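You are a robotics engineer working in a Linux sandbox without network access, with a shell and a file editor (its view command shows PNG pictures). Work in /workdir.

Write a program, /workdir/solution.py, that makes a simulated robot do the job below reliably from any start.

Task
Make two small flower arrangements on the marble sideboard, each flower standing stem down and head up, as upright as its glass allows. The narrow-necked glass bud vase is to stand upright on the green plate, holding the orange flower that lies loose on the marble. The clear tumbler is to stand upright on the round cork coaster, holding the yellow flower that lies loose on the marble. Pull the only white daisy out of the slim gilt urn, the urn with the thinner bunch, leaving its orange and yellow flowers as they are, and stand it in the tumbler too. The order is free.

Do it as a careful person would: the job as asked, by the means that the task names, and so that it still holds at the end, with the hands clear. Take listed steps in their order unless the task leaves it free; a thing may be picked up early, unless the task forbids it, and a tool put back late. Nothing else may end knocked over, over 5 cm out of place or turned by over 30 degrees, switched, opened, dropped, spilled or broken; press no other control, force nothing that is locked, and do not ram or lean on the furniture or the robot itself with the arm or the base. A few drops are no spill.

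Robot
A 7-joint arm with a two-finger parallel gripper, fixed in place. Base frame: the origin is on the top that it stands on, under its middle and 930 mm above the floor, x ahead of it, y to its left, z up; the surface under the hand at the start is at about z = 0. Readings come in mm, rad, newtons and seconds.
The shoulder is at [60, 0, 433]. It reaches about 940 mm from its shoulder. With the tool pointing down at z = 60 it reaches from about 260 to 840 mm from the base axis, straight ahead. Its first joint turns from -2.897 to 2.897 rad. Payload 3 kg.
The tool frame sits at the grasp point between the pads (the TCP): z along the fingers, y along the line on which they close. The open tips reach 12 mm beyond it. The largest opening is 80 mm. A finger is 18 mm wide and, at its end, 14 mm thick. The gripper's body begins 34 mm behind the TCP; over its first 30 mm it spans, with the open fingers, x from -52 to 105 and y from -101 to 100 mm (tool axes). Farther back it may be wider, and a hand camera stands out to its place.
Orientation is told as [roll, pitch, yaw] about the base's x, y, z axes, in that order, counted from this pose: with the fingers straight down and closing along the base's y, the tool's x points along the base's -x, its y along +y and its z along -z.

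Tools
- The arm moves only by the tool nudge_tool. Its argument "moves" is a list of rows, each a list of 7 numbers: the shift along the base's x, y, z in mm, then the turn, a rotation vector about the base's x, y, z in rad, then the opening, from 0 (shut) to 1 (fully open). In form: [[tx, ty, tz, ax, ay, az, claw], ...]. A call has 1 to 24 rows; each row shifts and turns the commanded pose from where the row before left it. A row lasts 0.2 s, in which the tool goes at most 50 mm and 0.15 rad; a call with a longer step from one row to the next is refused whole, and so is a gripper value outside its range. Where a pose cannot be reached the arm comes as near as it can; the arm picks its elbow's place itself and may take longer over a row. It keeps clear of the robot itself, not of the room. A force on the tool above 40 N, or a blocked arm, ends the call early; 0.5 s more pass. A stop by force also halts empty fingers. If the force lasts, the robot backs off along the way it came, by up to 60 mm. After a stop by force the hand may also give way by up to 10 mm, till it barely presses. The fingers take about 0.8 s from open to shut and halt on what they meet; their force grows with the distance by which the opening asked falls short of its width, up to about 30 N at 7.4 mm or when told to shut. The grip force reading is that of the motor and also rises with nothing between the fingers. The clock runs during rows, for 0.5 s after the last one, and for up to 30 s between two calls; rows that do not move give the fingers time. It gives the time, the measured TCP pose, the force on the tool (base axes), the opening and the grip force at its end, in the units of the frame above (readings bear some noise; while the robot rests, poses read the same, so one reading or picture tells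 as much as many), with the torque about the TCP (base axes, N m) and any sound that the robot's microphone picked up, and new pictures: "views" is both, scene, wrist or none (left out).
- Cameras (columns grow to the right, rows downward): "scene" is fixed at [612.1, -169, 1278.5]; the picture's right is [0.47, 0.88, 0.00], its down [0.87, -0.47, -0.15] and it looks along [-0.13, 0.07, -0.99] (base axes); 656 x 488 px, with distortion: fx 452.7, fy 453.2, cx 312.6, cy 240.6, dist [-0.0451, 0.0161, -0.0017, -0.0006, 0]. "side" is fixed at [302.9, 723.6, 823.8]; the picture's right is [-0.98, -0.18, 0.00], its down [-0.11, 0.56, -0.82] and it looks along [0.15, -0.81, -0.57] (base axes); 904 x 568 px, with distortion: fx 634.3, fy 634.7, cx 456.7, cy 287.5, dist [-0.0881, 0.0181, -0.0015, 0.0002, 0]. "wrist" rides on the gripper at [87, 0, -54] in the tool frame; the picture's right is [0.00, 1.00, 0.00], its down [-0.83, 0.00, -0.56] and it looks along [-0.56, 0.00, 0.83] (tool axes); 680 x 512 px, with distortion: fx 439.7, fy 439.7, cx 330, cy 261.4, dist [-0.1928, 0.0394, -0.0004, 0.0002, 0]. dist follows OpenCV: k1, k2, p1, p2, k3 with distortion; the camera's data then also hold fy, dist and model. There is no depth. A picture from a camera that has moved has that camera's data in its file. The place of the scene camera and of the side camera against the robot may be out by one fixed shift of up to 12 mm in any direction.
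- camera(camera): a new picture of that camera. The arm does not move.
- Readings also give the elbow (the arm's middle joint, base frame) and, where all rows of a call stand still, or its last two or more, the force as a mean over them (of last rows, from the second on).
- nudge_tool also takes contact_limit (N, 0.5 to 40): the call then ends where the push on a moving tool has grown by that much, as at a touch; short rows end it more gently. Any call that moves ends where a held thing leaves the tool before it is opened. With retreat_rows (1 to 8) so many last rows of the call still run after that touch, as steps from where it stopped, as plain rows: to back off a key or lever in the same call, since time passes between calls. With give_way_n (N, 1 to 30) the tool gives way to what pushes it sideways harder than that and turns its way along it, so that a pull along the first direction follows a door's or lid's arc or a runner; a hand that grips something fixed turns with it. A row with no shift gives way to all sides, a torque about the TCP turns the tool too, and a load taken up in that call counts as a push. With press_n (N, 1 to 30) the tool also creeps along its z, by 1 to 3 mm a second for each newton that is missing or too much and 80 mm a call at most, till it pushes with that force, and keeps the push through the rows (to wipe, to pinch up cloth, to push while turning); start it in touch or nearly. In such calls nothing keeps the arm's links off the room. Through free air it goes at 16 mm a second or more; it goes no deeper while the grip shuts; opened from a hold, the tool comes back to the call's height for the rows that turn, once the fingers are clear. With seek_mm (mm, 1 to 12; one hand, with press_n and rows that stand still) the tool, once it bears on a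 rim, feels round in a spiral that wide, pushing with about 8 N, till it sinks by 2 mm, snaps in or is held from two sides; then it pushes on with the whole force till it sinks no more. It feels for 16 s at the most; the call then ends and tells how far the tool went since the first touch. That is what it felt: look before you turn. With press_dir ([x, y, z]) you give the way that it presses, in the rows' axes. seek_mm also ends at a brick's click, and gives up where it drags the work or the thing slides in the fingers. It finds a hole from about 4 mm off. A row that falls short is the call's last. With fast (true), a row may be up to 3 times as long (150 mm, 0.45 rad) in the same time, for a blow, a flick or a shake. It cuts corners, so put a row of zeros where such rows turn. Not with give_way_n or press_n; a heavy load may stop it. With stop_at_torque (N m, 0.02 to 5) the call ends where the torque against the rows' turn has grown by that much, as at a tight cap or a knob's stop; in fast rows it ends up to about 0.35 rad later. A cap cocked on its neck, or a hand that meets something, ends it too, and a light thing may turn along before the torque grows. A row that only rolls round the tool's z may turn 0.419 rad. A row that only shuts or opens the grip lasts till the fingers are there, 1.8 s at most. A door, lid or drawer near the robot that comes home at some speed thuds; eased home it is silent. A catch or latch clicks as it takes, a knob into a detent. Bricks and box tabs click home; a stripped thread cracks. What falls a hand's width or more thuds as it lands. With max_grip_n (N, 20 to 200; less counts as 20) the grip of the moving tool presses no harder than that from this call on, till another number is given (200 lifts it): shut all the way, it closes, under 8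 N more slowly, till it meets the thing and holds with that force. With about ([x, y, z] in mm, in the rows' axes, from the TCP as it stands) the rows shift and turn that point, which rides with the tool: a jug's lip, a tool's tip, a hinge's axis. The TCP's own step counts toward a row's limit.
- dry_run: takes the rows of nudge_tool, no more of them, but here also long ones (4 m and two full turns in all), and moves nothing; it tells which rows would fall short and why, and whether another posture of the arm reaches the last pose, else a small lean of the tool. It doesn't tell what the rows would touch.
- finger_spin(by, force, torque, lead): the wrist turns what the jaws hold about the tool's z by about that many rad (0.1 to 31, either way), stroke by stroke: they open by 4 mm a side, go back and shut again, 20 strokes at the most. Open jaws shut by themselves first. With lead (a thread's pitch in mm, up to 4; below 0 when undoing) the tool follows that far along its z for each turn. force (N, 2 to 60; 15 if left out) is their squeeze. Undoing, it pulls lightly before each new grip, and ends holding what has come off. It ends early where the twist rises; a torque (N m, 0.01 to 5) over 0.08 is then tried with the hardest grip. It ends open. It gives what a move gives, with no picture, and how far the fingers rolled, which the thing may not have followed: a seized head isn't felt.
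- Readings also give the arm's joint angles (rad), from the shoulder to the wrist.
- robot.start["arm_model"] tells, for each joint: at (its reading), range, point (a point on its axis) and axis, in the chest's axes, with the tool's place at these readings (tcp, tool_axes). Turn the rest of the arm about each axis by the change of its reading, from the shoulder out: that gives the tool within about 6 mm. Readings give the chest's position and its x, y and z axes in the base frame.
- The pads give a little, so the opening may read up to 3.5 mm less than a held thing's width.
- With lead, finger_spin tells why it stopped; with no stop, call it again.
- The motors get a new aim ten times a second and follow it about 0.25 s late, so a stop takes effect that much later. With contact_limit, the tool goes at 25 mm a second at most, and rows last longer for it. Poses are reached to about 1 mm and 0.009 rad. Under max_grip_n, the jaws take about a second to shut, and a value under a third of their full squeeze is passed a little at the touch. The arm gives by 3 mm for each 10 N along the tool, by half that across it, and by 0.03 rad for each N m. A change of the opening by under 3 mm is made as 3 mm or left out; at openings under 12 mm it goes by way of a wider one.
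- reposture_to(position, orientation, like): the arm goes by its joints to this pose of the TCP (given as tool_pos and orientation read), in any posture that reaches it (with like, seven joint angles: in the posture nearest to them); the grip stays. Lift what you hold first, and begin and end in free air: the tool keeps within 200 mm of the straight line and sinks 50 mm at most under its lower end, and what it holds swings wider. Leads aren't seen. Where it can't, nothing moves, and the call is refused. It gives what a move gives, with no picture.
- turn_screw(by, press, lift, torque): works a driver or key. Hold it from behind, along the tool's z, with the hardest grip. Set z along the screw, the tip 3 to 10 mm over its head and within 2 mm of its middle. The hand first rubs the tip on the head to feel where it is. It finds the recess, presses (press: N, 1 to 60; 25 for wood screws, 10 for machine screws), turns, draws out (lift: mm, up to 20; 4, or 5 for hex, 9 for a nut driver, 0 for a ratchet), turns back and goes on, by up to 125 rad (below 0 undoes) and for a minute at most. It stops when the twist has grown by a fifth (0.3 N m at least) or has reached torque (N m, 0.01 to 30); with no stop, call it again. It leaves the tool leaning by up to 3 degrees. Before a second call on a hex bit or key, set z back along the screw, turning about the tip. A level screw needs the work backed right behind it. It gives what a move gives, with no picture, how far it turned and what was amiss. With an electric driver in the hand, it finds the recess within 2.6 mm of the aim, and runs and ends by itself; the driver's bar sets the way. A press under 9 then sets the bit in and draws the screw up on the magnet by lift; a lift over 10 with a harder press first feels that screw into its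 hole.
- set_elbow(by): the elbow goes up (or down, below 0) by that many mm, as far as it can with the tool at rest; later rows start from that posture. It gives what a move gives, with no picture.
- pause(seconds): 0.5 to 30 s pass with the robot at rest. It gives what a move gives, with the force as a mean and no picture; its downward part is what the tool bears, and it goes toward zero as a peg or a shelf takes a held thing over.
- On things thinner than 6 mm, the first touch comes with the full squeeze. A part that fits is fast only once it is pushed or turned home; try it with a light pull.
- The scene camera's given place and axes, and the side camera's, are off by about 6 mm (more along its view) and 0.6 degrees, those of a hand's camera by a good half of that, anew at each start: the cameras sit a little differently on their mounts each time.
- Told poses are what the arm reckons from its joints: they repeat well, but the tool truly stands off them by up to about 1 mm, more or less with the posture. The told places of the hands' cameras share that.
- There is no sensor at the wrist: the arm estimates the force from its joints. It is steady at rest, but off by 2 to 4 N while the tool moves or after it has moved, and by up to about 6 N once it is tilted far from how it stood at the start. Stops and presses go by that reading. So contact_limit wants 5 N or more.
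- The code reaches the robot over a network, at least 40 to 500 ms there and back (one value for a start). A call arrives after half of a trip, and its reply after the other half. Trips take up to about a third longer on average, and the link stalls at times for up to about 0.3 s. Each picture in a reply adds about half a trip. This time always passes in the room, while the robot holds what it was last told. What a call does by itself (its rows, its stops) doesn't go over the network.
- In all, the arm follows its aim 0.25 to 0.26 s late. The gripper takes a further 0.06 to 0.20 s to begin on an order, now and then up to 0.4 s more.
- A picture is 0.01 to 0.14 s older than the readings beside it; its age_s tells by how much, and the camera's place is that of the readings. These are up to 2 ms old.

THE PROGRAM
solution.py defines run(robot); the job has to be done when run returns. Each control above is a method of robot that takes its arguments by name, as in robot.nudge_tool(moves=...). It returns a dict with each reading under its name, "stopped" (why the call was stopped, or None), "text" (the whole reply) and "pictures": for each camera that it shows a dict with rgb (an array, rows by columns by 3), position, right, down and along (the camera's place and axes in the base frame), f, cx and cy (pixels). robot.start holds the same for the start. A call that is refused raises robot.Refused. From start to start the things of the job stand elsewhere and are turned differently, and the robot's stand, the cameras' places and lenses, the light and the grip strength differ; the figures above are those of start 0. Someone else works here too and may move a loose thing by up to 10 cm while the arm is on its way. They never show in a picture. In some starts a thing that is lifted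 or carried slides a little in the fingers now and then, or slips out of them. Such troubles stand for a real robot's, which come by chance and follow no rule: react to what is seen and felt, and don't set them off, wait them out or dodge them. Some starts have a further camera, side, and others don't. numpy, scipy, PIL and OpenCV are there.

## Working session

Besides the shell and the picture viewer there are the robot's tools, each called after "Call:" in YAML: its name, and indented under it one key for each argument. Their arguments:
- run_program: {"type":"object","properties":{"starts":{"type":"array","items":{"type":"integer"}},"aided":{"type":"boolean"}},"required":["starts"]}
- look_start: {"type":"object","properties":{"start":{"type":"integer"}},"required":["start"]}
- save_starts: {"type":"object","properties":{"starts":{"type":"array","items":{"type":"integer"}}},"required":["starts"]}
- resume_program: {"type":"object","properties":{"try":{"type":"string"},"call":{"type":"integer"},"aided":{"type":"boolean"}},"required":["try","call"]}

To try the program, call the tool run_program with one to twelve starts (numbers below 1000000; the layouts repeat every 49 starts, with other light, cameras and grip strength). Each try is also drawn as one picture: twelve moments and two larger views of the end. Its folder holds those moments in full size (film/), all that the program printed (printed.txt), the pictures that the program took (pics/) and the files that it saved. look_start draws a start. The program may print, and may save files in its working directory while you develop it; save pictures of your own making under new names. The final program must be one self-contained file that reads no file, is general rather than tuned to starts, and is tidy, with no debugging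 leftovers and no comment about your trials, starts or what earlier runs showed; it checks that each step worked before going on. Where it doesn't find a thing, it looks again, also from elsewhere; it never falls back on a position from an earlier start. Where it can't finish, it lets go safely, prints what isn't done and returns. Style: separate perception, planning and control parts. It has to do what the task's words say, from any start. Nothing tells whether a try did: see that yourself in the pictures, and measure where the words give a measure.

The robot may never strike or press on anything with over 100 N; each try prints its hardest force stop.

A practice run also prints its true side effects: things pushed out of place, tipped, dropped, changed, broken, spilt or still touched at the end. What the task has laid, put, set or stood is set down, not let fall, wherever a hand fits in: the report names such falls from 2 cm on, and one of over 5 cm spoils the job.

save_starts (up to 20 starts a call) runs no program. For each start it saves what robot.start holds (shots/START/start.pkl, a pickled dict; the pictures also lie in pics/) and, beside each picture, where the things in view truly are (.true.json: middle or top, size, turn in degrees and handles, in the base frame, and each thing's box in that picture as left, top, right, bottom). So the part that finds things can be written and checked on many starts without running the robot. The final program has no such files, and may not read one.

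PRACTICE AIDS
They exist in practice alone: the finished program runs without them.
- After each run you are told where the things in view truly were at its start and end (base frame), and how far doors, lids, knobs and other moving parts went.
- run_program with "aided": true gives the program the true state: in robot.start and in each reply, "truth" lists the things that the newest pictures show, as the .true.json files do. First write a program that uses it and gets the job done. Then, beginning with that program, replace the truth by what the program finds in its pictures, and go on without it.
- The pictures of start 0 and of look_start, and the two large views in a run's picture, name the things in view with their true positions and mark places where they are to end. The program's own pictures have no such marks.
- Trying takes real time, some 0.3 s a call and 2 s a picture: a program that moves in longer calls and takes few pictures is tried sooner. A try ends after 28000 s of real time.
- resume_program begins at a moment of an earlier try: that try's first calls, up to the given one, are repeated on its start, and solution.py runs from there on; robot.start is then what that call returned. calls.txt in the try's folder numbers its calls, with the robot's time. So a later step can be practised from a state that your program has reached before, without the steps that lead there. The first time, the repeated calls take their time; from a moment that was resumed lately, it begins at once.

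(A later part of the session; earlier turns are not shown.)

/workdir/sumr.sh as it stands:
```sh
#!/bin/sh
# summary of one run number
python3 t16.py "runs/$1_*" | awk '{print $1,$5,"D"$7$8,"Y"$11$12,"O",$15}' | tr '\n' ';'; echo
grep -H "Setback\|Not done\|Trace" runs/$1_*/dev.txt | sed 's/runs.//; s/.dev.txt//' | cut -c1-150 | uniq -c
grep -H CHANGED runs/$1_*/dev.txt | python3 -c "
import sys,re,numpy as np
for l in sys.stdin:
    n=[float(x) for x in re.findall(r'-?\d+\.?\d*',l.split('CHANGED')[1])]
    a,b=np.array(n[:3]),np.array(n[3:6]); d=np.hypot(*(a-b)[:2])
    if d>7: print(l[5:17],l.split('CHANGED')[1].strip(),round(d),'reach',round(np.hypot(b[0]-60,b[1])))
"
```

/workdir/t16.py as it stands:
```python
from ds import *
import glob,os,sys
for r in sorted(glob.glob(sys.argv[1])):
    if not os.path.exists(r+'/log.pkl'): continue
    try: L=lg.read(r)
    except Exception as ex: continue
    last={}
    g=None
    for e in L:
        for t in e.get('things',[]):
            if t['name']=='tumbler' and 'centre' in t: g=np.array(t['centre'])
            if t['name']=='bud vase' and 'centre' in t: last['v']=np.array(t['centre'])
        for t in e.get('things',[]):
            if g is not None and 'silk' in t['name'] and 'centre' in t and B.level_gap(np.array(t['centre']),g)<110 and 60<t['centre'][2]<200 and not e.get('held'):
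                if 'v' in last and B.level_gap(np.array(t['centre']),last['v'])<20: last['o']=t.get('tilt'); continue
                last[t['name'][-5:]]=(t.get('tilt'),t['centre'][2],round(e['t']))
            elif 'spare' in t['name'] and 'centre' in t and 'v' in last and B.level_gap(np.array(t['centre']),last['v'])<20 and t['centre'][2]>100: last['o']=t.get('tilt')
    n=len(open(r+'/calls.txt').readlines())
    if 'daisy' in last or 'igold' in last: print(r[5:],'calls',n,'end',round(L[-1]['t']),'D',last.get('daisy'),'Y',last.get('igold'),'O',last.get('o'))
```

Call:
run_program:
  starts: [146,147,148,149,150,151,152,153,154,155,156,157]
  aided: true

```text
start 146: the program ran to its end; ended at 421 s after 216 calls; force stops 0; side effects: none; picture: runs/063_start146/film.png
truly, at the start (base frame, mm): spare silk marigold middle [350.0, 328.0, 13.0], turned -135.0 degrees; bud vase top [458.0, 180.0, 12.0], turned -74.0 degrees; bud vase middle [458.0, 180.0, 75.0], turned -74.0 degrees; side plate top [569.0, 637.0, 6.0], turned 66.0 degrees; tumbler middle [752.0, 516.0, 46.0], turned -5.0 degrees; coaster top [615.0, 362.0, 6.0], turned -69.0 degrees; silk daisy middle [335.0, 3.0, 319.0], turned -135.0 degrees; tumbler top [752.0, 516.0, 12.0], turned -5.0 degrees; spare silk marigold middle [266.0, 243.0, 13.0], turned -135.0 degrees; silk marigold middle [364.0, 93.0, 289.0], turned -135.0 degrees; silk marigold middle [402.0, 83.0, 288.0], turned -135.0 degrees; silk marigold middle [303.0, 51.0, 278.0], turned -135.0 degrees; silk marigold middle [322.0, 69.0, 251.0], turned -135.0 degrees; silk marigold middle [401.0, 95.0, 251.0], turned -135.0 degrees; silk marigold middle [287.0, 28.0, 252.0], turned -135.0 degrees; silk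 marigold middle [456.0, 43.0, 282.0], turned -135.0 degrees
truly, at the end (base frame, mm): spare silk marigold middle [570.0, 635.0, 133.0], turned 106.0 degrees; bud vase top [569.0, 638.0, 18.0], turned -24.0 degrees; bud vase middle [569.0, 638.0, 81.0], turned -24.0 degrees; side plate top [569.0, 637.0, 6.0], turned 66.0 degrees; tumbler middle [612.0, 367.0, 52.0], turned -5.0 degrees; coaster top [615.0, 363.0, 6.0], turned -69.0 degrees; silk daisy middle [547.0, 327.0, 104.0], turned -102.0 degrees; tumbler top [612.0, 367.0, 18.0], turned -5.0 degrees; spare silk marigold middle [587.0, 392.0, 132.0], turned 39.0 degrees; silk marigold middle [364.0, 93.0, 289.0], turned -135.0 degrees; silk marigold middle [303.0, 51.0, 278.0], turned -135.0 degrees; silk marigold middle [402.0, 83.0, 288.0], turned -135.0 degrees; silk marigold middle [303.0, -26.0, 287.0], turned -135.0 degrees; silk marigold middle [322.0, 69.0, 251.0], turned -135.0 degrees; silk marigold middle [456.0, 43.0, 282.0], turned -135.0 degrees
truly, parts that move: crystal drop turns from -50 (shut) to 50 (open) degrees: 0 at the start, 0 to 0 on the way, 0 at the end; silver drawer slides from 0 (shut) to 400 (open) mm: 0 at the start, 0 to 0 on the way, 0 at the end; drawer key turns from 0 (shut) to 90 (open) degrees: -0 at the start, -0 to -0 on the way, -0 at the end; silver drawer ring turns from 0 (shut) to 120 (open) degrees: 0 at the start, 0 to 0 on the way, 0 at the end

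start 147: the program ran to its end; ended at 688 s after 324 calls; force stops 0; side effects: none; picture: runs/063_start147/film.png
truly, at the start (base frame, mm): spare silk marigold middle [480.0, 34.0, 13.0], turned 180.0 degrees; bud vase top [465.0, -167.0, 12.0], turned -162.0 degrees; bud vase middle [465.0, -167.0, 75.0], turned -162.0 degrees; side plate top [643.0, 84.0, 6.0], turned -171.0 degrees; tumbler middle [896.0, -172.0, 46.0], turned -65.0 degrees; coaster top [660.0, -156.0, 6.0], turned -75.0 degrees; silk daisy middle [238.0, -185.0, 319.0], turned -180.0 degrees; tumbler top [896.0, -172.0, 12.0], turned -65.0 degrees; spare silk marigold middle [360.0, 34.0, 13.0], turned 180.0 degrees; silk marigold middle [323.0, -142.0, 289.0], turned -180.0 degrees; silk marigold middle [250.0, -128.0, 278.0], turned 180.0 degrees; silk marigold middle [343.0, -176.0, 288.0], turned 180.0 degrees; silk marigold middle [276.0, -130.0, 251.0], turned 180.0 degrees; silk marigold middle [350.0, -166.0, 251.0], turned 180.0 degrees; silk marigold middle [223.0, -134.0, 252.0], turned 179.0 degrees; silk marigold middle [353.0, -243.0, 282.0], turned -180.0 degrees
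truly, at the end (base frame, mm): spare silk marigold middle [649.0, 86.0, 133.0], turned 49.0 degrees; bud vase top [646.0, 87.0, 18.0], turned -164.0 degrees; bud vase middle [646.0, 87.0, 81.0], turned -164.0 degrees; side plate top [643.0, 84.0, 6.0], turned -171.0 degrees; tumbler middle [657.0, -143.0, 52.0], turned -79.0 degrees; coaster top [659.0, -155.0, 6.0], turned -75.0 degrees; silk daisy middle [734.0, -145.0, 103.0], turned 49.0 degrees; tumbler top [657.0, -143.0, 18.0], turned -79.0 degrees; spare silk marigold middle [632.0, -117.0, 132.0], turned -162.0 degrees; silk marigold middle [323.0, -142.0, 289.0], turned -180.0 degrees; silk marigold middle [343.0, -176.0, 288.0], turned 180.0 degrees; silk marigold middle [250.0, -128.0, 278.0], turned 180.0 degrees; silk marigold middle [195.0, -183.0, 287.0], turned -180.0 degrees; silk marigold middle [353.0, -243.0, 282.0], turned -180.0 degrees; silk marigold middle [276.0, -130.0, 251.0], turned 180.0 degrees; silk marigold middle [331.0, -282.0, 285.0], turned 180.0 degrees
truly, parts that move: silver drawer slides from 0 (shut) to 400 (open) mm: 0 at the start, 0 to 0 on the way, 0 at the end; drawer key turns from 0 (shut) to 90 (open) degrees: -0 at the start, -0 to -0 on the way, -0 at the end; silver drawer ring turns from 0 (shut) to 120 (open) degrees: 0 at the start, 0 to 0 on the way, 0 at the end; candle drawer ring turns from 0 (shut) to 120 (open) degrees: 0 at the start, 0 to 0 on the way, 0 at the end

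start 148: the program ran to its end; ended at 382 s after 207 calls; force stops 0; side effects: none; picture: runs/063_start148/film.png
truly, at the start (base frame, mm): spare silk marigold middle [480.0, -16.0, 13.0], turned 180.0 degrees; bud vase top [487.0, -188.0, 12.0], turned 88.0 degrees; bud vase middle [487.0, -188.0, 75.0], turned 88.0 degrees; side plate top [712.0, -17.0, 6.0], turned 103.0 degrees; tumbler middle [902.0, -102.0, 46.0], turned -102.0 degrees; coaster top [691.0, -234.0, 6.0], turned 20.0 degrees; silk daisy middle [238.0, -235.0, 319.0], turned -180.0 degrees; tumbler top [902.0, -102.0, 12.0], turned -102.0 degrees; spare silk marigold middle [360.0, -16.0, 13.0], turned 180.0 degrees; silk marigold middle [323.0, -192.0, 289.0], turned -180.0 degrees; silk marigold middle [343.0, -226.0, 288.0], turned 180.0 degrees; silk marigold middle [250.0, -178.0, 278.0], turned 180.0 degrees; silk marigold middle [353.0, -293.0, 282.0], turned -180.0 degrees; silk marigold middle [350.0, -216.0, 251.0], turned 180.0 degrees; silk marigold middle [276.0, -180.0, 251.0], turned 180.0 degrees; silk marigold middle [353.0, -261.0, 251.0], turned -180.0 degrees
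truly, at the end (base frame, mm): spare silk marigold middle [710.0, -17.0, 133.0], turned 6.0 degrees; bud vase top [712.0, -18.0, 18.0], turned 88.0 degrees; bud vase middle [712.0, -18.0, 81.0], turned 88.0 degrees; side plate top [712.0, -17.0, 6.0], turned 103.0 degrees; tumbler middle [688.0, -232.0, 52.0], turned -123.0 degrees; coaster top [690.0, -234.0, 6.0], turned 20.0 degrees; silk daisy middle [632.0, -285.0, 104.0], turned -90.0 degrees; tumbler top [688.0, -232.0, 18.0], turned -123.0 degrees; spare silk marigold middle [662.0, -206.0, 132.0], turned 43.0 degrees; silk marigold middle [323.0, -192.0, 289.0], turned -180.0 degrees; silk marigold middle [250.0, -178.0, 278.0], turned 180.0 degrees; silk marigold middle [343.0, -226.0, 288.0], turned 180.0 degrees; silk marigold middle [195.0, -233.0, 287.0], turned -180.0 degrees; silk marigold middle [276.0, -180.0, 251.0], turned 180.0 degrees; silk marigold middle [353.0, -293.0, 282.0], turned -180.0 degrees
truly, parts that move: silver drawer slides from 0 (shut) to 400 (open) mm: 0 at the start, 0 to 0 on the way, 0 at the end; drawer key turns from 0 (shut) to 90 (open) degrees: -0 at the start, -0 to -0 on the way, -0 at the end; silver drawer ring turns from 0 (shut) to 120 (open) degrees: 0 at the start, 0 to 0 on the way, 0 at the end; candle drawer ring turns from 0 (shut) to 120 (open) degrees: 0 at the start, 0 to 0 on the way, 0 at the end

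start 149: the program ran to its end; ended at 371 s after 202 calls; force stops 0; side effects: none; picture: runs/063_start149/film.png
truly, at the start (base frame, mm): spare silk marigold middle [364.0, -315.0, 13.0], turned 135.0 degrees; bud vase top [245.0, -445.0, 12.0], turned 155.0 degrees; bud vase middle [245.0, -445.0, 75.0], turned 155.0 degrees; side plate top [588.0, -462.0, 6.0], turned 44.0 degrees; tumbler middle [509.0, -668.0, 46.0], turned -55.0 degrees; coaster top [366.0, -622.0, 6.0], turned 179.0 degrees; silk daisy middle [38.0, -299.0, 319.0], turned 135.0 degrees; tumbler top [509.0, -668.0, 12.0], turned -55.0 degrees; spare silk marigold middle [279.0, -230.0, 13.0], turned 135.0 degrees; silk marigold middle [118.0, -367.0, 288.0], turned 135.0 degrees; silk marigold middle [128.0, -329.0, 289.0], turned 135.0 degrees; silk marigold middle [78.0, -421.0, 282.0], turned 135.0 degrees; silk marigold middle [35.0, -434.0, 285.0], turned 135.0 degrees; silk marigold middle [87.0, -268.0, 278.0], turned 135.0 degrees; silk marigold middle [-21.0, -413.0, 288.0], turned 135.0 degrees; silk marigold middle [9.0, -267.0, 287.0], turned 135.0 degrees
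truly, at the end (base frame, mm): spare silk marigold middle [589.0, -468.0, 133.0], turned 4.0 degrees; bud vase top [589.0, -466.0, 18.0], turned 108.0 degrees; bud vase middle [589.0, -466.0, 81.0], turned 108.0 degrees; side plate top [588.0, -462.0, 6.0], turned 44.0 degrees; tumbler middle [367.0, -618.0, 52.0], turned -54.0 degrees; coaster top [366.0, -622.0, 6.0], turned 179.0 degrees; silk daisy middle [290.0, -617.0, 103.0], turned -133.0 degrees; tumbler top [367.0, -618.0, 18.0], turned -54.0 degrees; spare silk marigold middle [366.0, -582.0, 133.0], turned 1.0 degrees; silk marigold middle [128.0, -329.0, 289.0], turned 135.0 degrees; silk marigold middle [118.0, -367.0, 288.0], turned 135.0 degrees; silk marigold middle [87.0, -268.0, 278.0], turned 135.0 degrees; silk marigold middle [9.0, -267.0, 287.0], turned 135.0 degrees; silk marigold middle [78.0, -421.0, 282.0], turned 135.0 degrees; silk marigold middle [104.0, -287.0, 251.0], turned 135.0 degrees; silk marigold middle [35.0, -434.0, 285.0], turned 135.0 degrees
truly, parts that move: silver drawer slides from 0 (shut) to 400 (open) mm: 0 at the start, 0 to 0 on the way, 0 at the end; drawer key turns from 0 (shut) to 90 (open) degrees: -0 at the start, -0 to -0 on the way, -0 at the end; silver drawer ring turns from 0 (shut) to 120 (open) degrees: 0 at the start, 0 to 0 on the way, 0 at the end

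start 150: the program ran to its end; ended at 449 s after 218 calls; force stops 0; side effects: none; picture: runs/063_start150/film.png
truly, at the start (base frame, mm): spare silk marigold middle [380.0, -16.0, 13.0], turned 180.0 degrees; bud vase top [331.0, -206.0, 12.0], turned 82.0 degrees; bud vase middle [331.0, -206.0, 75.0], turned 82.0 degrees; side plate top [704.0, 35.0, 6.0], turned -15.0 degrees; tumbler middle [846.0, -238.0, 46.0], turned 128.0 degrees; coaster top [474.0, -234.0, 6.0], turned -150.0 degrees; silk daisy middle [138.0, -235.0, 319.0], turned -180.0 degrees; tumbler top [846.0, -238.0, 12.0], turned 128.0 degrees; spare silk marigold middle [260.0, -16.0, 13.0], turned 180.0 degrees; silk marigold middle [223.0, -192.0, 289.0], turned -180.0 degrees; silk marigold middle [243.0, -226.0, 288.0], turned 180.0 degrees; silk marigold middle [150.0, -178.0, 278.0], turned 180.0 degrees; silk marigold middle [176.0, -180.0, 251.0], turned 180.0 degrees; silk marigold middle [250.0, -216.0, 251.0], turned 180.0 degrees; silk marigold middle [253.0, -293.0, 282.0], turned -180.0 degrees
truly, at the end (base frame, mm): spare silk marigold middle [701.0, 33.0, 133.0], turned 28.0 degrees; bud vase top [703.0, 32.0, 18.0], turned 162.0 degrees; bud vase middle [703.0, 32.0, 81.0], turned 162.0 degrees; side plate top [704.0, 35.0, 6.0], turned -15.0 degrees; tumbler middle [473.0, -231.0, 52.0], turned 54.0 degrees; coaster top [474.0, -234.0, 6.0], turned -150.0 degrees; silk daisy middle [527.0, -286.0, 103.0], turned 3.0 degrees; tumbler top [473.0, -231.0, 18.0], turned 54.0 degrees; spare silk marigold middle [480.0, -196.0, 132.0], turned -28.0 degrees; silk marigold middle [223.0, -192.0, 289.0], turned -180.0 degrees; silk marigold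 middle [243.0, -226.0, 288.0], turned 180.0 degrees; silk marigold middle [150.0, -178.0, 278.0], turned 180.0 degrees; silk marigold middle [253.0, -293.0, 282.0], turned -180.0 degrees
truly, parts that move: silver drawer ring turns from 0 (shut) to 120 (open) degrees: 0 at the start, 0 to 0 on the way, 0 at the end; silver drawer slides from 0 (shut) to 400 (open) mm: 0 at the start, 0 to 0 on the way, 0 at the end; drawer key turns from 0 (shut) to 90 (open) degrees: -0 at the start, -0 to -0 on the way, -0 at the end

start 151: the program ran to its end; ended at 777 s after 408 calls; force stops 2, the hardest at 57 N; side effects: urn left tipped; tumbler tipped; urn left flower was pushed out of place; urn left flower was pushed out of place; coaster was pushed out of place; urn left flower was pushed out of place; picture: runs/063_start151/film.png
truly, at the start (base frame, mm): spare silk marigold middle [380.0, -16.0, 13.0], turned 180.0 degrees; bud vase top [341.0, -200.0, 12.0], turned 145.0 degrees; bud vase middle [341.0, -200.0, 75.0], turned 145.0 degrees; side plate top [629.0, 14.0, 6.0], turned 80.0 degrees; tumbler middle [851.0, -24.0, 46.0], turned -92.0 degrees; coaster top [820.0, -184.0, 6.0], turned 4.0 degrees; silk daisy middle [138.0, -235.0, 319.0], turned -180.0 degrees; tumbler top [851.0, -24.0, 12.0], turned -92.0 degrees; spare silk marigold middle [260.0, -16.0, 13.0], turned 180.0 degrees; silk marigold middle [223.0, -192.0, 289.0], turned -180.0 degrees; silk marigold middle [243.0, -226.0, 288.0], turned 180.0 degrees; silk marigold middle [250.0, -216.0, 251.0], turned 180.0 degrees; silk marigold middle [253.0, -292.0, 282.0], turned -180.0 degrees; silk marigold middle [150.0, -178.0, 278.0], turned 180.0 degrees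; silk marigold middle [253.0, -261.0, 251.0], turned -180.0 degrees; silk marigold middle [176.0, -179.0, 251.0], turned -180.0 degrees
truly, at the end (base frame, mm): spare silk marigold middle [589.0, 45.0, 133.0], turned 20.0 degrees; bud vase top [589.0, 48.0, 18.0], turned 121.0 degrees; bud vase middle [589.0, 48.0, 81.0], turned 121.0 degrees; side plate top [588.0, 48.0, 6.0], turned 70.0 degrees; tumbler middle [1213.0, -60.0, 38.0], turned -139.0 degrees; coaster top [915.0, -201.0, 6.0], turned -29.0 degrees; silk daisy middle [138.0, -235.0, 319.0], turned -180.0 degrees; tumbler top [1190.0, -35.0, 36.0], turned -139.0 degrees; spare silk marigold middle [260.0, -16.0, 13.0], turned 180.0 degrees; silk marigold middle [223.0, -192.0, 289.0], turned -180.0 degrees; silk marigold middle [243.0, -226.0, 288.0], turned 180.0 degrees; silk marigold middle [150.0, -178.0, 278.0], turned 180.0 degrees; silk marigold middle [253.0, -292.0, 282.0], turned -180.0 degrees
truly, parts that move: silver drawer ring turns from 0 (shut) to 120 (open) degrees: 0 at the start, 0 to 0 on the way, 0 at the end; drawer key turns from 0 (shut) to 90 (open) degrees: -0 at the start, -0 to -0 on the way, -0 at the end; silver drawer slides from 0 (shut) to 400 (open) mm: 0 at the start, 0 to 0 on the way, 0 at the end

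start 152: the program ran to its end; ended at 430 s after 210 calls; force stops 0; side effects: none; picture: runs/063_start152/film.png
truly, at the start (base frame, mm): spare silk marigold middle [328.0, -351.0, 13.0], turned 135.0 degrees; bud vase top [182.0, -450.0, 12.0], turned 45.0 degrees; bud vase middle [182.0, -450.0, 75.0], turned 45.0 degrees; side plate top [508.0, -469.0, 6.0], turned -180.0 degrees; tumbler middle [473.0, -733.0, 46.0], turned -154.0 degrees; coaster top [281.0, -595.0, 6.0], turned 95.0 degrees; silk daisy middle [3.0, -335.0, 319.0], turned 135.0 degrees; tumbler top [473.0, -733.0, 12.0], turned -154.0 degrees; spare silk marigold middle [243.0, -266.0, 13.0], turned 135.0 degrees; silk marigold middle [-1.0, -469.0, 285.0], turned 135.0 degrees; silk marigold middle [43.0, -456.0, 282.0], turned 135.0 degrees; silk marigold middle [-56.0, -449.0, 288.0], turned 135.0 degrees; silk marigold middle [83.0, -402.0, 288.0], turned 135.0 degrees; silk marigold middle [92.0, -364.0, 289.0], turned 135.0 degrees; silk marigold middle [-82.0, -390.0, 283.0], turned 135.0 degrees; silk marigold middle [-78.0, -349.0, 281.0], turned 135.0 degrees
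truly, at the end (base frame, mm): spare silk marigold middle [510.0, -472.0, 133.0], turned -1.0 degrees; bud vase top [509.0, -470.0, 18.0], turned 95.0 degrees; bud vase middle [509.0, -470.0, 81.0], turned 95.0 degrees; side plate top [508.0, -469.0, 6.0], turned -180.0 degrees; tumbler middle [282.0, -590.0, 52.0], turned 155.0 degrees; coaster top [281.0, -595.0, 6.0], turned 95.0 degrees; silk daisy middle [319.0, -657.0, 104.0], turned -15.0 degrees; tumbler top [282.0, -590.0, 18.0], turned 155.0 degrees; spare silk marigold middle [290.0, -554.0, 132.0], turned -17.0 degrees; silk marigold middle [92.0, -364.0, 289.0], turned 135.0 degrees; silk marigold middle [51.0, -303.0, 278.0], turned 135.0 degrees; silk marigold middle [83.0, -402.0, 288.0], turned 135.0 degrees; silk marigold middle [-26.0, -303.0, 287.0], turned 135.0 degrees; silk marigold middle [69.0, -322.0, 251.0], turned 135.0 degrees; silk marigold middle [43.0, -456.0, 282.0], turned 135.0 degrees
truly, parts that move: silver drawer slides from 0 (shut) to 400 (open) mm: 0 at the start, 0 to 0 on the way, 0 at the end; drawer key turns from 0 (shut) to 90 (open) degrees: -0 at the start, -0 to -0 on the way, -0 at the end; silver drawer ring turns from 0 (shut) to 120 (open) degrees: 0 at the start, 0 to 0 on the way, 0 at the end

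start 153: the program ran to its end; ended at 486 s after 267 calls; force stops 0; side effects: none; picture: runs/063_start153/film.png
truly, at the start (base frame, mm): spare silk marigold middle [480.0, 34.0, 13.0], turned 180.0 degrees; bud vase middle [587.0, 76.0, 75.0], turned -27.0 degrees; side plate top [817.0, 95.0, 6.0], turned 100.0 degrees; tumbler middle [777.0, -186.0, 46.0], turned 105.0 degrees; coaster top [658.0, -102.0, 6.0], turned -99.0 degrees; silk daisy middle [238.0, -185.0, 319.0], turned -180.0 degrees; tumbler top [777.0, -186.0, 12.0], turned 105.0 degrees; spare silk marigold middle [360.0, 34.0, 13.0], turned 180.0 degrees; silk marigold middle [277.0, -307.0, 288.0], turned 180.0 degrees; silk marigold middle [331.0, -282.0, 285.0], turned 180.0 degrees; silk marigold middle [353.0, -243.0, 282.0], turned -180.0 degrees; silk marigold middle [218.0, -284.0, 283.0], turned -180.0 degrees; silk marigold middle [343.0, -176.0, 288.0], turned 180.0 degrees; silk marigold middle [320.0, -301.0, 250.0], turned 180.0 degrees; silk marigold middle [276.0, -304.0, 250.0], turned -180.0 degrees; silk marigold middle [349.0, -269.0, 254.0], turned -180.0 degrees
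truly, at the end (base frame, mm): spare silk marigold middle [819.0, 92.0, 133.0], turned 52.0 degrees; bud vase top [816.0, 93.0, 18.0], turned -27.0 degrees; bud vase middle [816.0, 93.0, 81.0], turned -27.0 degrees; side plate top [817.0, 95.0, 6.0], turned 100.0 degrees; tumbler middle [656.0, -99.0, 52.0], turned 105.0 degrees; coaster top [658.0, -102.0, 6.0], turned -99.0 degrees; silk daisy middle [636.0, -173.0, 103.0], turned -59.0 degrees; tumbler top [656.0, -99.0, 18.0], turned 105.0 degrees; spare silk marigold middle [631.0, -73.0, 132.0], turned 42.0 degrees; silk marigold middle [323.0, -142.0, 289.0], turned -180.0 degrees; silk marigold middle [343.0, -176.0, 288.0], turned 180.0 degrees; silk marigold middle [250.0, -128.0, 278.0], turned 180.0 degrees; silk marigold middle [195.0, -183.0, 287.0], turned -180.0 degrees; silk marigold middle [353.0, -243.0, 282.0], turned -180.0 degrees; silk marigold middle [276.0, -130.0, 251.0], turned 180.0 degrees; silk marigold middle [331.0, -282.0, 285.0], turned 180.0 degrees
truly, parts that move: crystal drop turns from -50 (shut) to 50 (open) degrees: 0 at the start, 0 to 0 on the way, 0 at the end; crystal drop turns from -50 (shut) to 50 (open) degrees: 0 at the start, 0 to 0 on the way, 0 at the end; crystal drop turns from -50 (shut) to 50 (open) degrees: -0 at the start, -0 to -0 on the way, -0 at the end; crystal drop turns from -50 (shut) to 50 (open) degrees: -0 at the start, -0 to -0 on the way, -0 at the end; drawer key turns from 0 (shut) to 90 (open) degrees: -0 at the start, -0 to -0 on the way, -0 at the end

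start 154: the program ran to its end; ended at 693 s after 349 calls; force stops 0; side effects: none; picture: runs/063_start154/film.png
truly, at the start (base frame, mm): spare silk marigold middle [328.0, -351.0, 13.0], turned 135.0 degrees; bud vase top [176.0, -457.0, 12.0], turned 62.0 degrees; bud vase middle [176.0, -457.0, 75.0], turned 62.0 degrees; side plate top [603.0, -508.0, 6.0], turned -127.0 degrees; tumbler middle [503.0, -714.0, 46.0], turned 149.0 degrees; coaster top [331.0, -618.0, 6.0], turned -98.0 degrees; silk daisy middle [3.0, -335.0, 319.0], turned 135.0 degrees; tumbler top [503.0, -714.0, 12.0], turned 149.0 degrees; spare silk marigold middle [243.0, -266.0, 13.0], turned 135.0 degrees; silk marigold middle [-1.0, -469.0, 285.0], turned 135.0 degrees; silk marigold middle [43.0, -456.0, 282.0], turned 135.0 degrees; silk marigold middle [83.0, -402.0, 288.0], turned 135.0 degrees; silk marigold middle [-56.0, -449.0, 288.0], turned 135.0 degrees; silk marigold middle [92.0, -364.0, 289.0], turned 135.0 degrees; silk marigold middle [21.0, -472.0, 254.0], turned 135.0 degrees; silk marigold middle [-82.0, -390.0, 283.0], turned 135.0 degrees
truly, at the end (base frame, mm): spare silk marigold middle [599.0, -512.0, 133.0], turned 9.0 degrees; bud vase top [601.0, -511.0, 18.0], turned 10.0 degrees; bud vase middle [601.0, -511.0, 81.0], turned 10.0 degrees; side plate top [603.0, -508.0, 6.0], turned -127.0 degrees; tumbler middle [340.0, -606.0, 52.0], turned 148.0 degrees; coaster top [332.0, -617.0, 6.0], turned -98.0 degrees; silk daisy middle [264.0, -622.0, 104.0], turned -121.0 degrees; tumbler top [340.0, -607.0, 18.0], turned 148.0 degrees; spare silk marigold middle [357.0, -576.0, 132.0], turned -31.0 degrees; silk marigold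 middle [92.0, -364.0, 289.0], turned 135.0 degrees; silk marigold middle [51.0, -303.0, 278.0], turned 135.0 degrees; silk marigold middle [83.0, -402.0, 288.0], turned 135.0 degrees; silk marigold middle [-26.0, -303.0, 287.0], turned 135.0 degrees; silk marigold middle [69.0, -322.0, 251.0], turned 135.0 degrees; silk marigold middle [43.0, -456.0, 282.0], turned 135.0 degrees
truly, parts that move: silver drawer slides from 0 (shut) to 400 (open) mm: 0 at the start, 0 to 0 on the way, 0 at the end; drawer key turns from 0 (shut) to 90 (open) degrees: -0 at the start, -0 to -0 on the way, -0 at the end; silver drawer ring turns from 0 (shut) to 120 (open) degrees: 0 at the start, 0 to 0 on the way, 0 at the end; candle drawer ring turns from 0 (shut) to 120 (open) degrees: 0 at the start, 0 to 0 on the way, 0 at the end

start 155: the program ran to its end; ended at 380 s after 206 calls; force stops 0; side effects: none; picture: runs/063_start155/film.png
truly, at the start (base frame, mm): spare silk marigold middle [430.0, -16.0, 13.0], turned 180.0 degrees; bud vase top [472.0, -219.0, 12.0], turned -27.0 degrees; bud vase middle [472.0, -219.0, 75.0], turned -27.0 degrees; side plate top [792.0, 7.0, 6.0], turned 19.0 degrees; tumbler middle [891.0, -203.0, 46.0], turned -79.0 degrees; coaster top [697.0, -196.0, 6.0], turned 103.0 degrees; silk daisy middle [188.0, -235.0, 319.0], turned -180.0 degrees; tumbler top [891.0, -203.0, 12.0], turned -79.0 degrees; spare silk marigold middle [310.0, -16.0, 13.0], turned 180.0 degrees; silk marigold middle [273.0, -192.0, 289.0], turned -180.0 degrees; silk marigold middle [293.0, -226.0, 288.0], turned 180.0 degrees; silk marigold middle [200.0, -178.0, 278.0], turned 180.0 degrees; silk marigold middle [226.0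, -179.0, 251.0], turned -180.0 degrees
truly, at the end (base frame, mm): spare silk marigold middle [792.0, 4.0, 133.0], turned 55.0 degrees; bud vase top [791.0, 6.0, 18.0], turned -107.0 degrees; bud vase middle [791.0, 6.0, 81.0], turned -107.0 degrees; side plate top [792.0, 7.0, 6.0], turned 19.0 degrees; tumbler middle [697.0, -193.0, 52.0], turned -104.0 degrees; coaster top [697.0, -196.0, 6.0], turned 103.0 degrees; silk daisy middle [623.0, -214.0, 104.0], turned -116.0 degrees; tumbler top [697.0, -193.0, 18.0], turned -104.0 degrees; spare silk marigold middle [688.0, -158.0, 132.0], turned 13.0 degrees; silk marigold middle [273.0, -192.0, 289.0], turned -180.0 degrees; silk marigold middle [293.0, -226.0, 288.0], turned 180.0 degrees; silk marigold middle [200.0, -178.0, 278.0], turned 180.0 degrees; silk marigold middle [303.0, -292.0, 282.0], turned -180.0 degrees
truly, parts that move: silver drawer slides from 0 (shut) to 400 (open) mm: 0 at the start, 0 to 0 on the way, 0 at the end; drawer key turns from 0 (shut) to 90 (open) degrees: -0 at the start, -0 to -0 on the way, -0 at the end; silver drawer ring turns from 0 (shut) to 120 (open) degrees: 0 at the start, 0 to 0 on the way, 0 at the end; candle drawer ring turns from 0 (shut) to 120 (open) degrees: 0 at the start, 0 to 0 on the way, 0 at the end

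start 156: the program ran to its end; ended at 456 s after 238 calls; force stops 0; side effects: none; picture: runs/063_start156/film.png
truly, at the start (base frame, mm): spare silk marigold middle [328.0, -351.0, 13.0], turned 135.0 degrees; bud vase top [149.0, -462.0, 12.0], turned 144.0 degrees; bud vase middle [149.0, -462.0, 75.0], turned 144.0 degrees; side plate top [523.0, -445.0, 6.0], turned -76.0 degrees; tumbler middle [598.0, -676.0, 46.0], turned 84.0 degrees; coaster top [361.0, -597.0, 6.0], turned -134.0 degrees; silk daisy middle [3.0, -335.0, 319.0], turned 135.0 degrees; tumbler top [598.0, -676.0, 12.0], turned 84.0 degrees; spare silk marigold middle [243.0, -266.0, 13.0], turned 135.0 degrees; silk marigold middle [43.0, -456.0, 282.0], turned 135.0 degrees; silk marigold middle [-1.0, -469.0, 285.0], turned 135.0 degrees; silk marigold middle [83.0, -402.0, 288.0], turned 135.0 degrees; silk marigold middle [-56.0, -449.0, 288.0], turned 135.0 degrees; silk marigold middle [92.0, -364.0, 289.0], turned 135.0 degrees; silk marigold middle [21.0, -472.0, 254.0], turned 135.0 degrees; silk marigold middle [-82.0, -390.0, 283.0], turned 135.0 degrees
truly, at the end (base frame, mm): spare silk marigold middle [524.0, -447.0, 133.0], turned -4.0 degrees; bud vase top [523.0, -445.0, 18.0], turned -136.0 degrees; bud vase middle [523.0, -445.0, 81.0], turned -136.0 degrees; side plate top [523.0, -445.0, 6.0], turned -76.0 degrees; tumbler middle [362.0, -593.0, 52.0], turned 62.0 degrees; coaster top [361.0, -596.0, 6.0], turned -134.0 degrees; silk daisy middle [283.0, -601.0, 105.0], turned -129.0 degrees; tumbler top [362.0, -593.0, 18.0], turned 62.0 degrees; spare silk marigold middle [361.0, -557.0, 132.0], turned -66.0 degrees; silk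 marigold middle [92.0, -364.0, 289.0], turned 135.0 degrees; silk marigold middle [51.0, -303.0, 278.0], turned 135.0 degrees; silk marigold middle [83.0, -402.0, 288.0], turned 135.0 degrees; silk marigold middle [-26.0, -303.0, 287.0], turned 135.0 degrees; silk marigold middle [69.0, -322.0, 251.0], turned 135.0 degrees; silk marigold middle [43.0, -456.0, 282.0], turned 135.0 degrees
truly, parts that move: silver drawer slides from 0 (shut) to 400 (open) mm: 0 at the start, 0 to 0 on the way, 0 at the end; drawer key turns from 0 (shut) to 90 (open) degrees: -0 at the start, -0 to -0 on the way, -0 at the end; silver drawer ring turns from 0 (shut) to 120 (open) degrees: 0 at the start, 0 to 0 on the way, 0 at the end

start 157: the program ran to its end; ended at 421 s after 227 calls; force stops 0; side effects: none; picture: runs/063_start157/film.png
truly, at the start (base frame, mm): spare silk marigold middle [328.0, -280.0, 13.0], turned 135.0 degrees; bud vase top [307.0, -413.0, 12.0], turned 149.0 degrees; bud vase middle [307.0, -413.0, 75.0], turned 149.0 degrees; side plate top [549.0, -464.0, 6.0], turned 130.0 degrees; tumbler middle [467.0, -732.0, 46.0], turned -34.0 degrees; coaster top [382.0, -584.0, 6.0], turned 0.0 degrees; silk daisy middle [3.0, -264.0, 319.0], turned 135.0 degrees; tumbler top [467.0, -732.0, 12.0], turned -34.0 degrees; spare silk marigold middle [243.0, -195.0, 13.0], turned 135.0 degrees; silk marigold middle [92.0, -293.0, 289.0], turned 135.0 degrees; silk marigold middle [51.0, -232.0, 278.0], turned 135.0 degrees
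truly, at the end (base frame, mm): spare silk marigold middle [552.0, -464.0, 133.0], turned -7.0 degrees; bud vase top [550.0, -464.0, 18.0], turned 149.0 degrees; bud vase middle [550.0, -464.0, 81.0], turned 149.0 degrees; side plate top [549.0, -464.0, 6.0], turned 130.0 degrees; tumbler middle [381.0, -588.0, 52.0], turned -38.0 degrees; coaster top [382.0, -585.0, 6.0], turned 0.0 degrees; silk daisy middle [304.0, -585.0, 104.0], turned -133.0 degrees; tumbler top [381.0, -588.0, 18.0], turned -38.0 degrees; spare silk marigold middle [369.0, -621.0, 132.0], turned -18.0 degrees; silk marigold middle [92.0, -293.0, 289.0], turned 135.0 degrees; silk marigold middle [83.0, -332.0, 288.0], turned 135.0 degrees; silk marigold middle [51.0, -232.0, 278.0], turned 135.0 degrees; silk marigold middle [43.0, -386.0, 282.0], turned 135.0 degrees; silk marigold middle [-26.0, -232.0, 287.0], turned 135.0 degrees; silk marigold middle [-1.0, -398.0, 285.0], turned 135.0 degrees; silk marigold middle [69.0, -252.0, 251.0], turned 135.0 degrees
truly, parts that move: drawer key turns from 0 (shut) to 90 (open) degrees: -0 at the start, -0 to -0 on the way, -0 at the end
```

```bash
cd /workdir && ./sumr.sh 063 | head -120; wc -l src/*.py
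```

```text
063_start146 413 D(39,104.0, Y(3,132.0, O 2;063_start147 681 D(40,103.0, Y(3,132.0, O 3;063_start148 370 D(39,104.0, Y(3,132.0, O 1;063_start149 364 D(39,103.0, Y(3,133.0, O 3;063_start150 430 D(39,103.0, Y(3,132.0, O 2;063_start152 422 D(39,104.0, Y(3,132.0, O 2;063_start153 477 D(40,103.0, Y(3,132.0, O 2;063_start154 687 D(40,104.0, Y(3,132.0, O 2;063_start155 375 D(39,104.0, Y(3,132.0, O 2;063_start156 448 D(41,105.0, Y(3,132.0, O 1;063_start157 418 D(39,104.0, Y(3,132.0, O 2;
      1 063_start146:Setback: the tumbler has moved.
      1 063_start147:Setback: not seen in the tumbler: white daisy.
      3 063_start151:Setback: a move ended early (the arm was blocked (hand on something outside); the commanded pose is now the measured one).
      1 063_start151:Setback: a move ended early (the force on the tool passed its limit at 40 N (the readings are from after the stop); the commanded pose is
      1 063_start151:Setback: a move ended early (the force on the tool passed its limit at 57 N (the readings are from after the stop); the commanded pose is
      1 063_start151:Setback: the cork coaster is not where it was.
      2 063_start151:Setback: not found: cork coaster.
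      5 063_start151:Setback: the cork coaster is not where it was.
      1 063_start151:Setback: the tumbler is not where it was.
      2 063_start151:Setback: not found: tumbler.
      1 063_start151:Not done: the tumbler does not stand upright on the cork coaster; the white daisy does not stand upright in the tumbler; the yellow flowe
      5 063_start153:Setback: the tumbler has moved.
      1 063_start154:Setback: the tumbler has moved.
     10 063_start154:Setback: no way was found to take the tumbler.
      1 063_start154:Not done: the tumbler does not stand upright on the cork coaster.
      1 063_start157:Setback: the tumbler has moved.
063_start146 tumbler [752. 516.  46.] -> [680. 465.  46.] 0 88 reach 775
063_start147 tumbler [ 658. -154.   52.] -> [ 660. -146.   52.] 0 8 reach 618
063_start151 side plate [629.  14.   6.] -> [588.  48.   6.] None 53 reach 530
063_start151 tumbler [851. -24.  46.] -> [1053. -167.   38.] 87 247 reach 1007
063_start151 coaster [ 820. -184.    6.] -> [ 915. -201.    6.] None 97 reach 878
063_start151 tumbler [1053. -167.   38.] -> [1175.  -91.   38.] 87 144 reach 1119
063_start151 tumbler [1175.  -91.   38.] -> [1213.  -60.   38.] 87 49 reach 1155
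063_start154 tumbler [ 503. -714.   46.] -> [ 479. -620.   46.] 0 97 reach 748
063_start157 tumbler [ 467. -732.   46.] -> [ 472. -826.   46.] 0 94 reach 923
    20 src/00_head.py
   115 src/10_geometry.py
   191 src/15_things.py
   216 src/20_camera.py
   208 src/22_rounds.py
   183 src/24_flowers.py
   100 src/26_held.py
   191 src/28_observer.py
   112 src/30_arm.py
   176 src/32_room.py
   236 src/34_search.py
   410 src/36_moves.py
    93 src/40_control.py
   452 src/50_job.py
  2703 total
```

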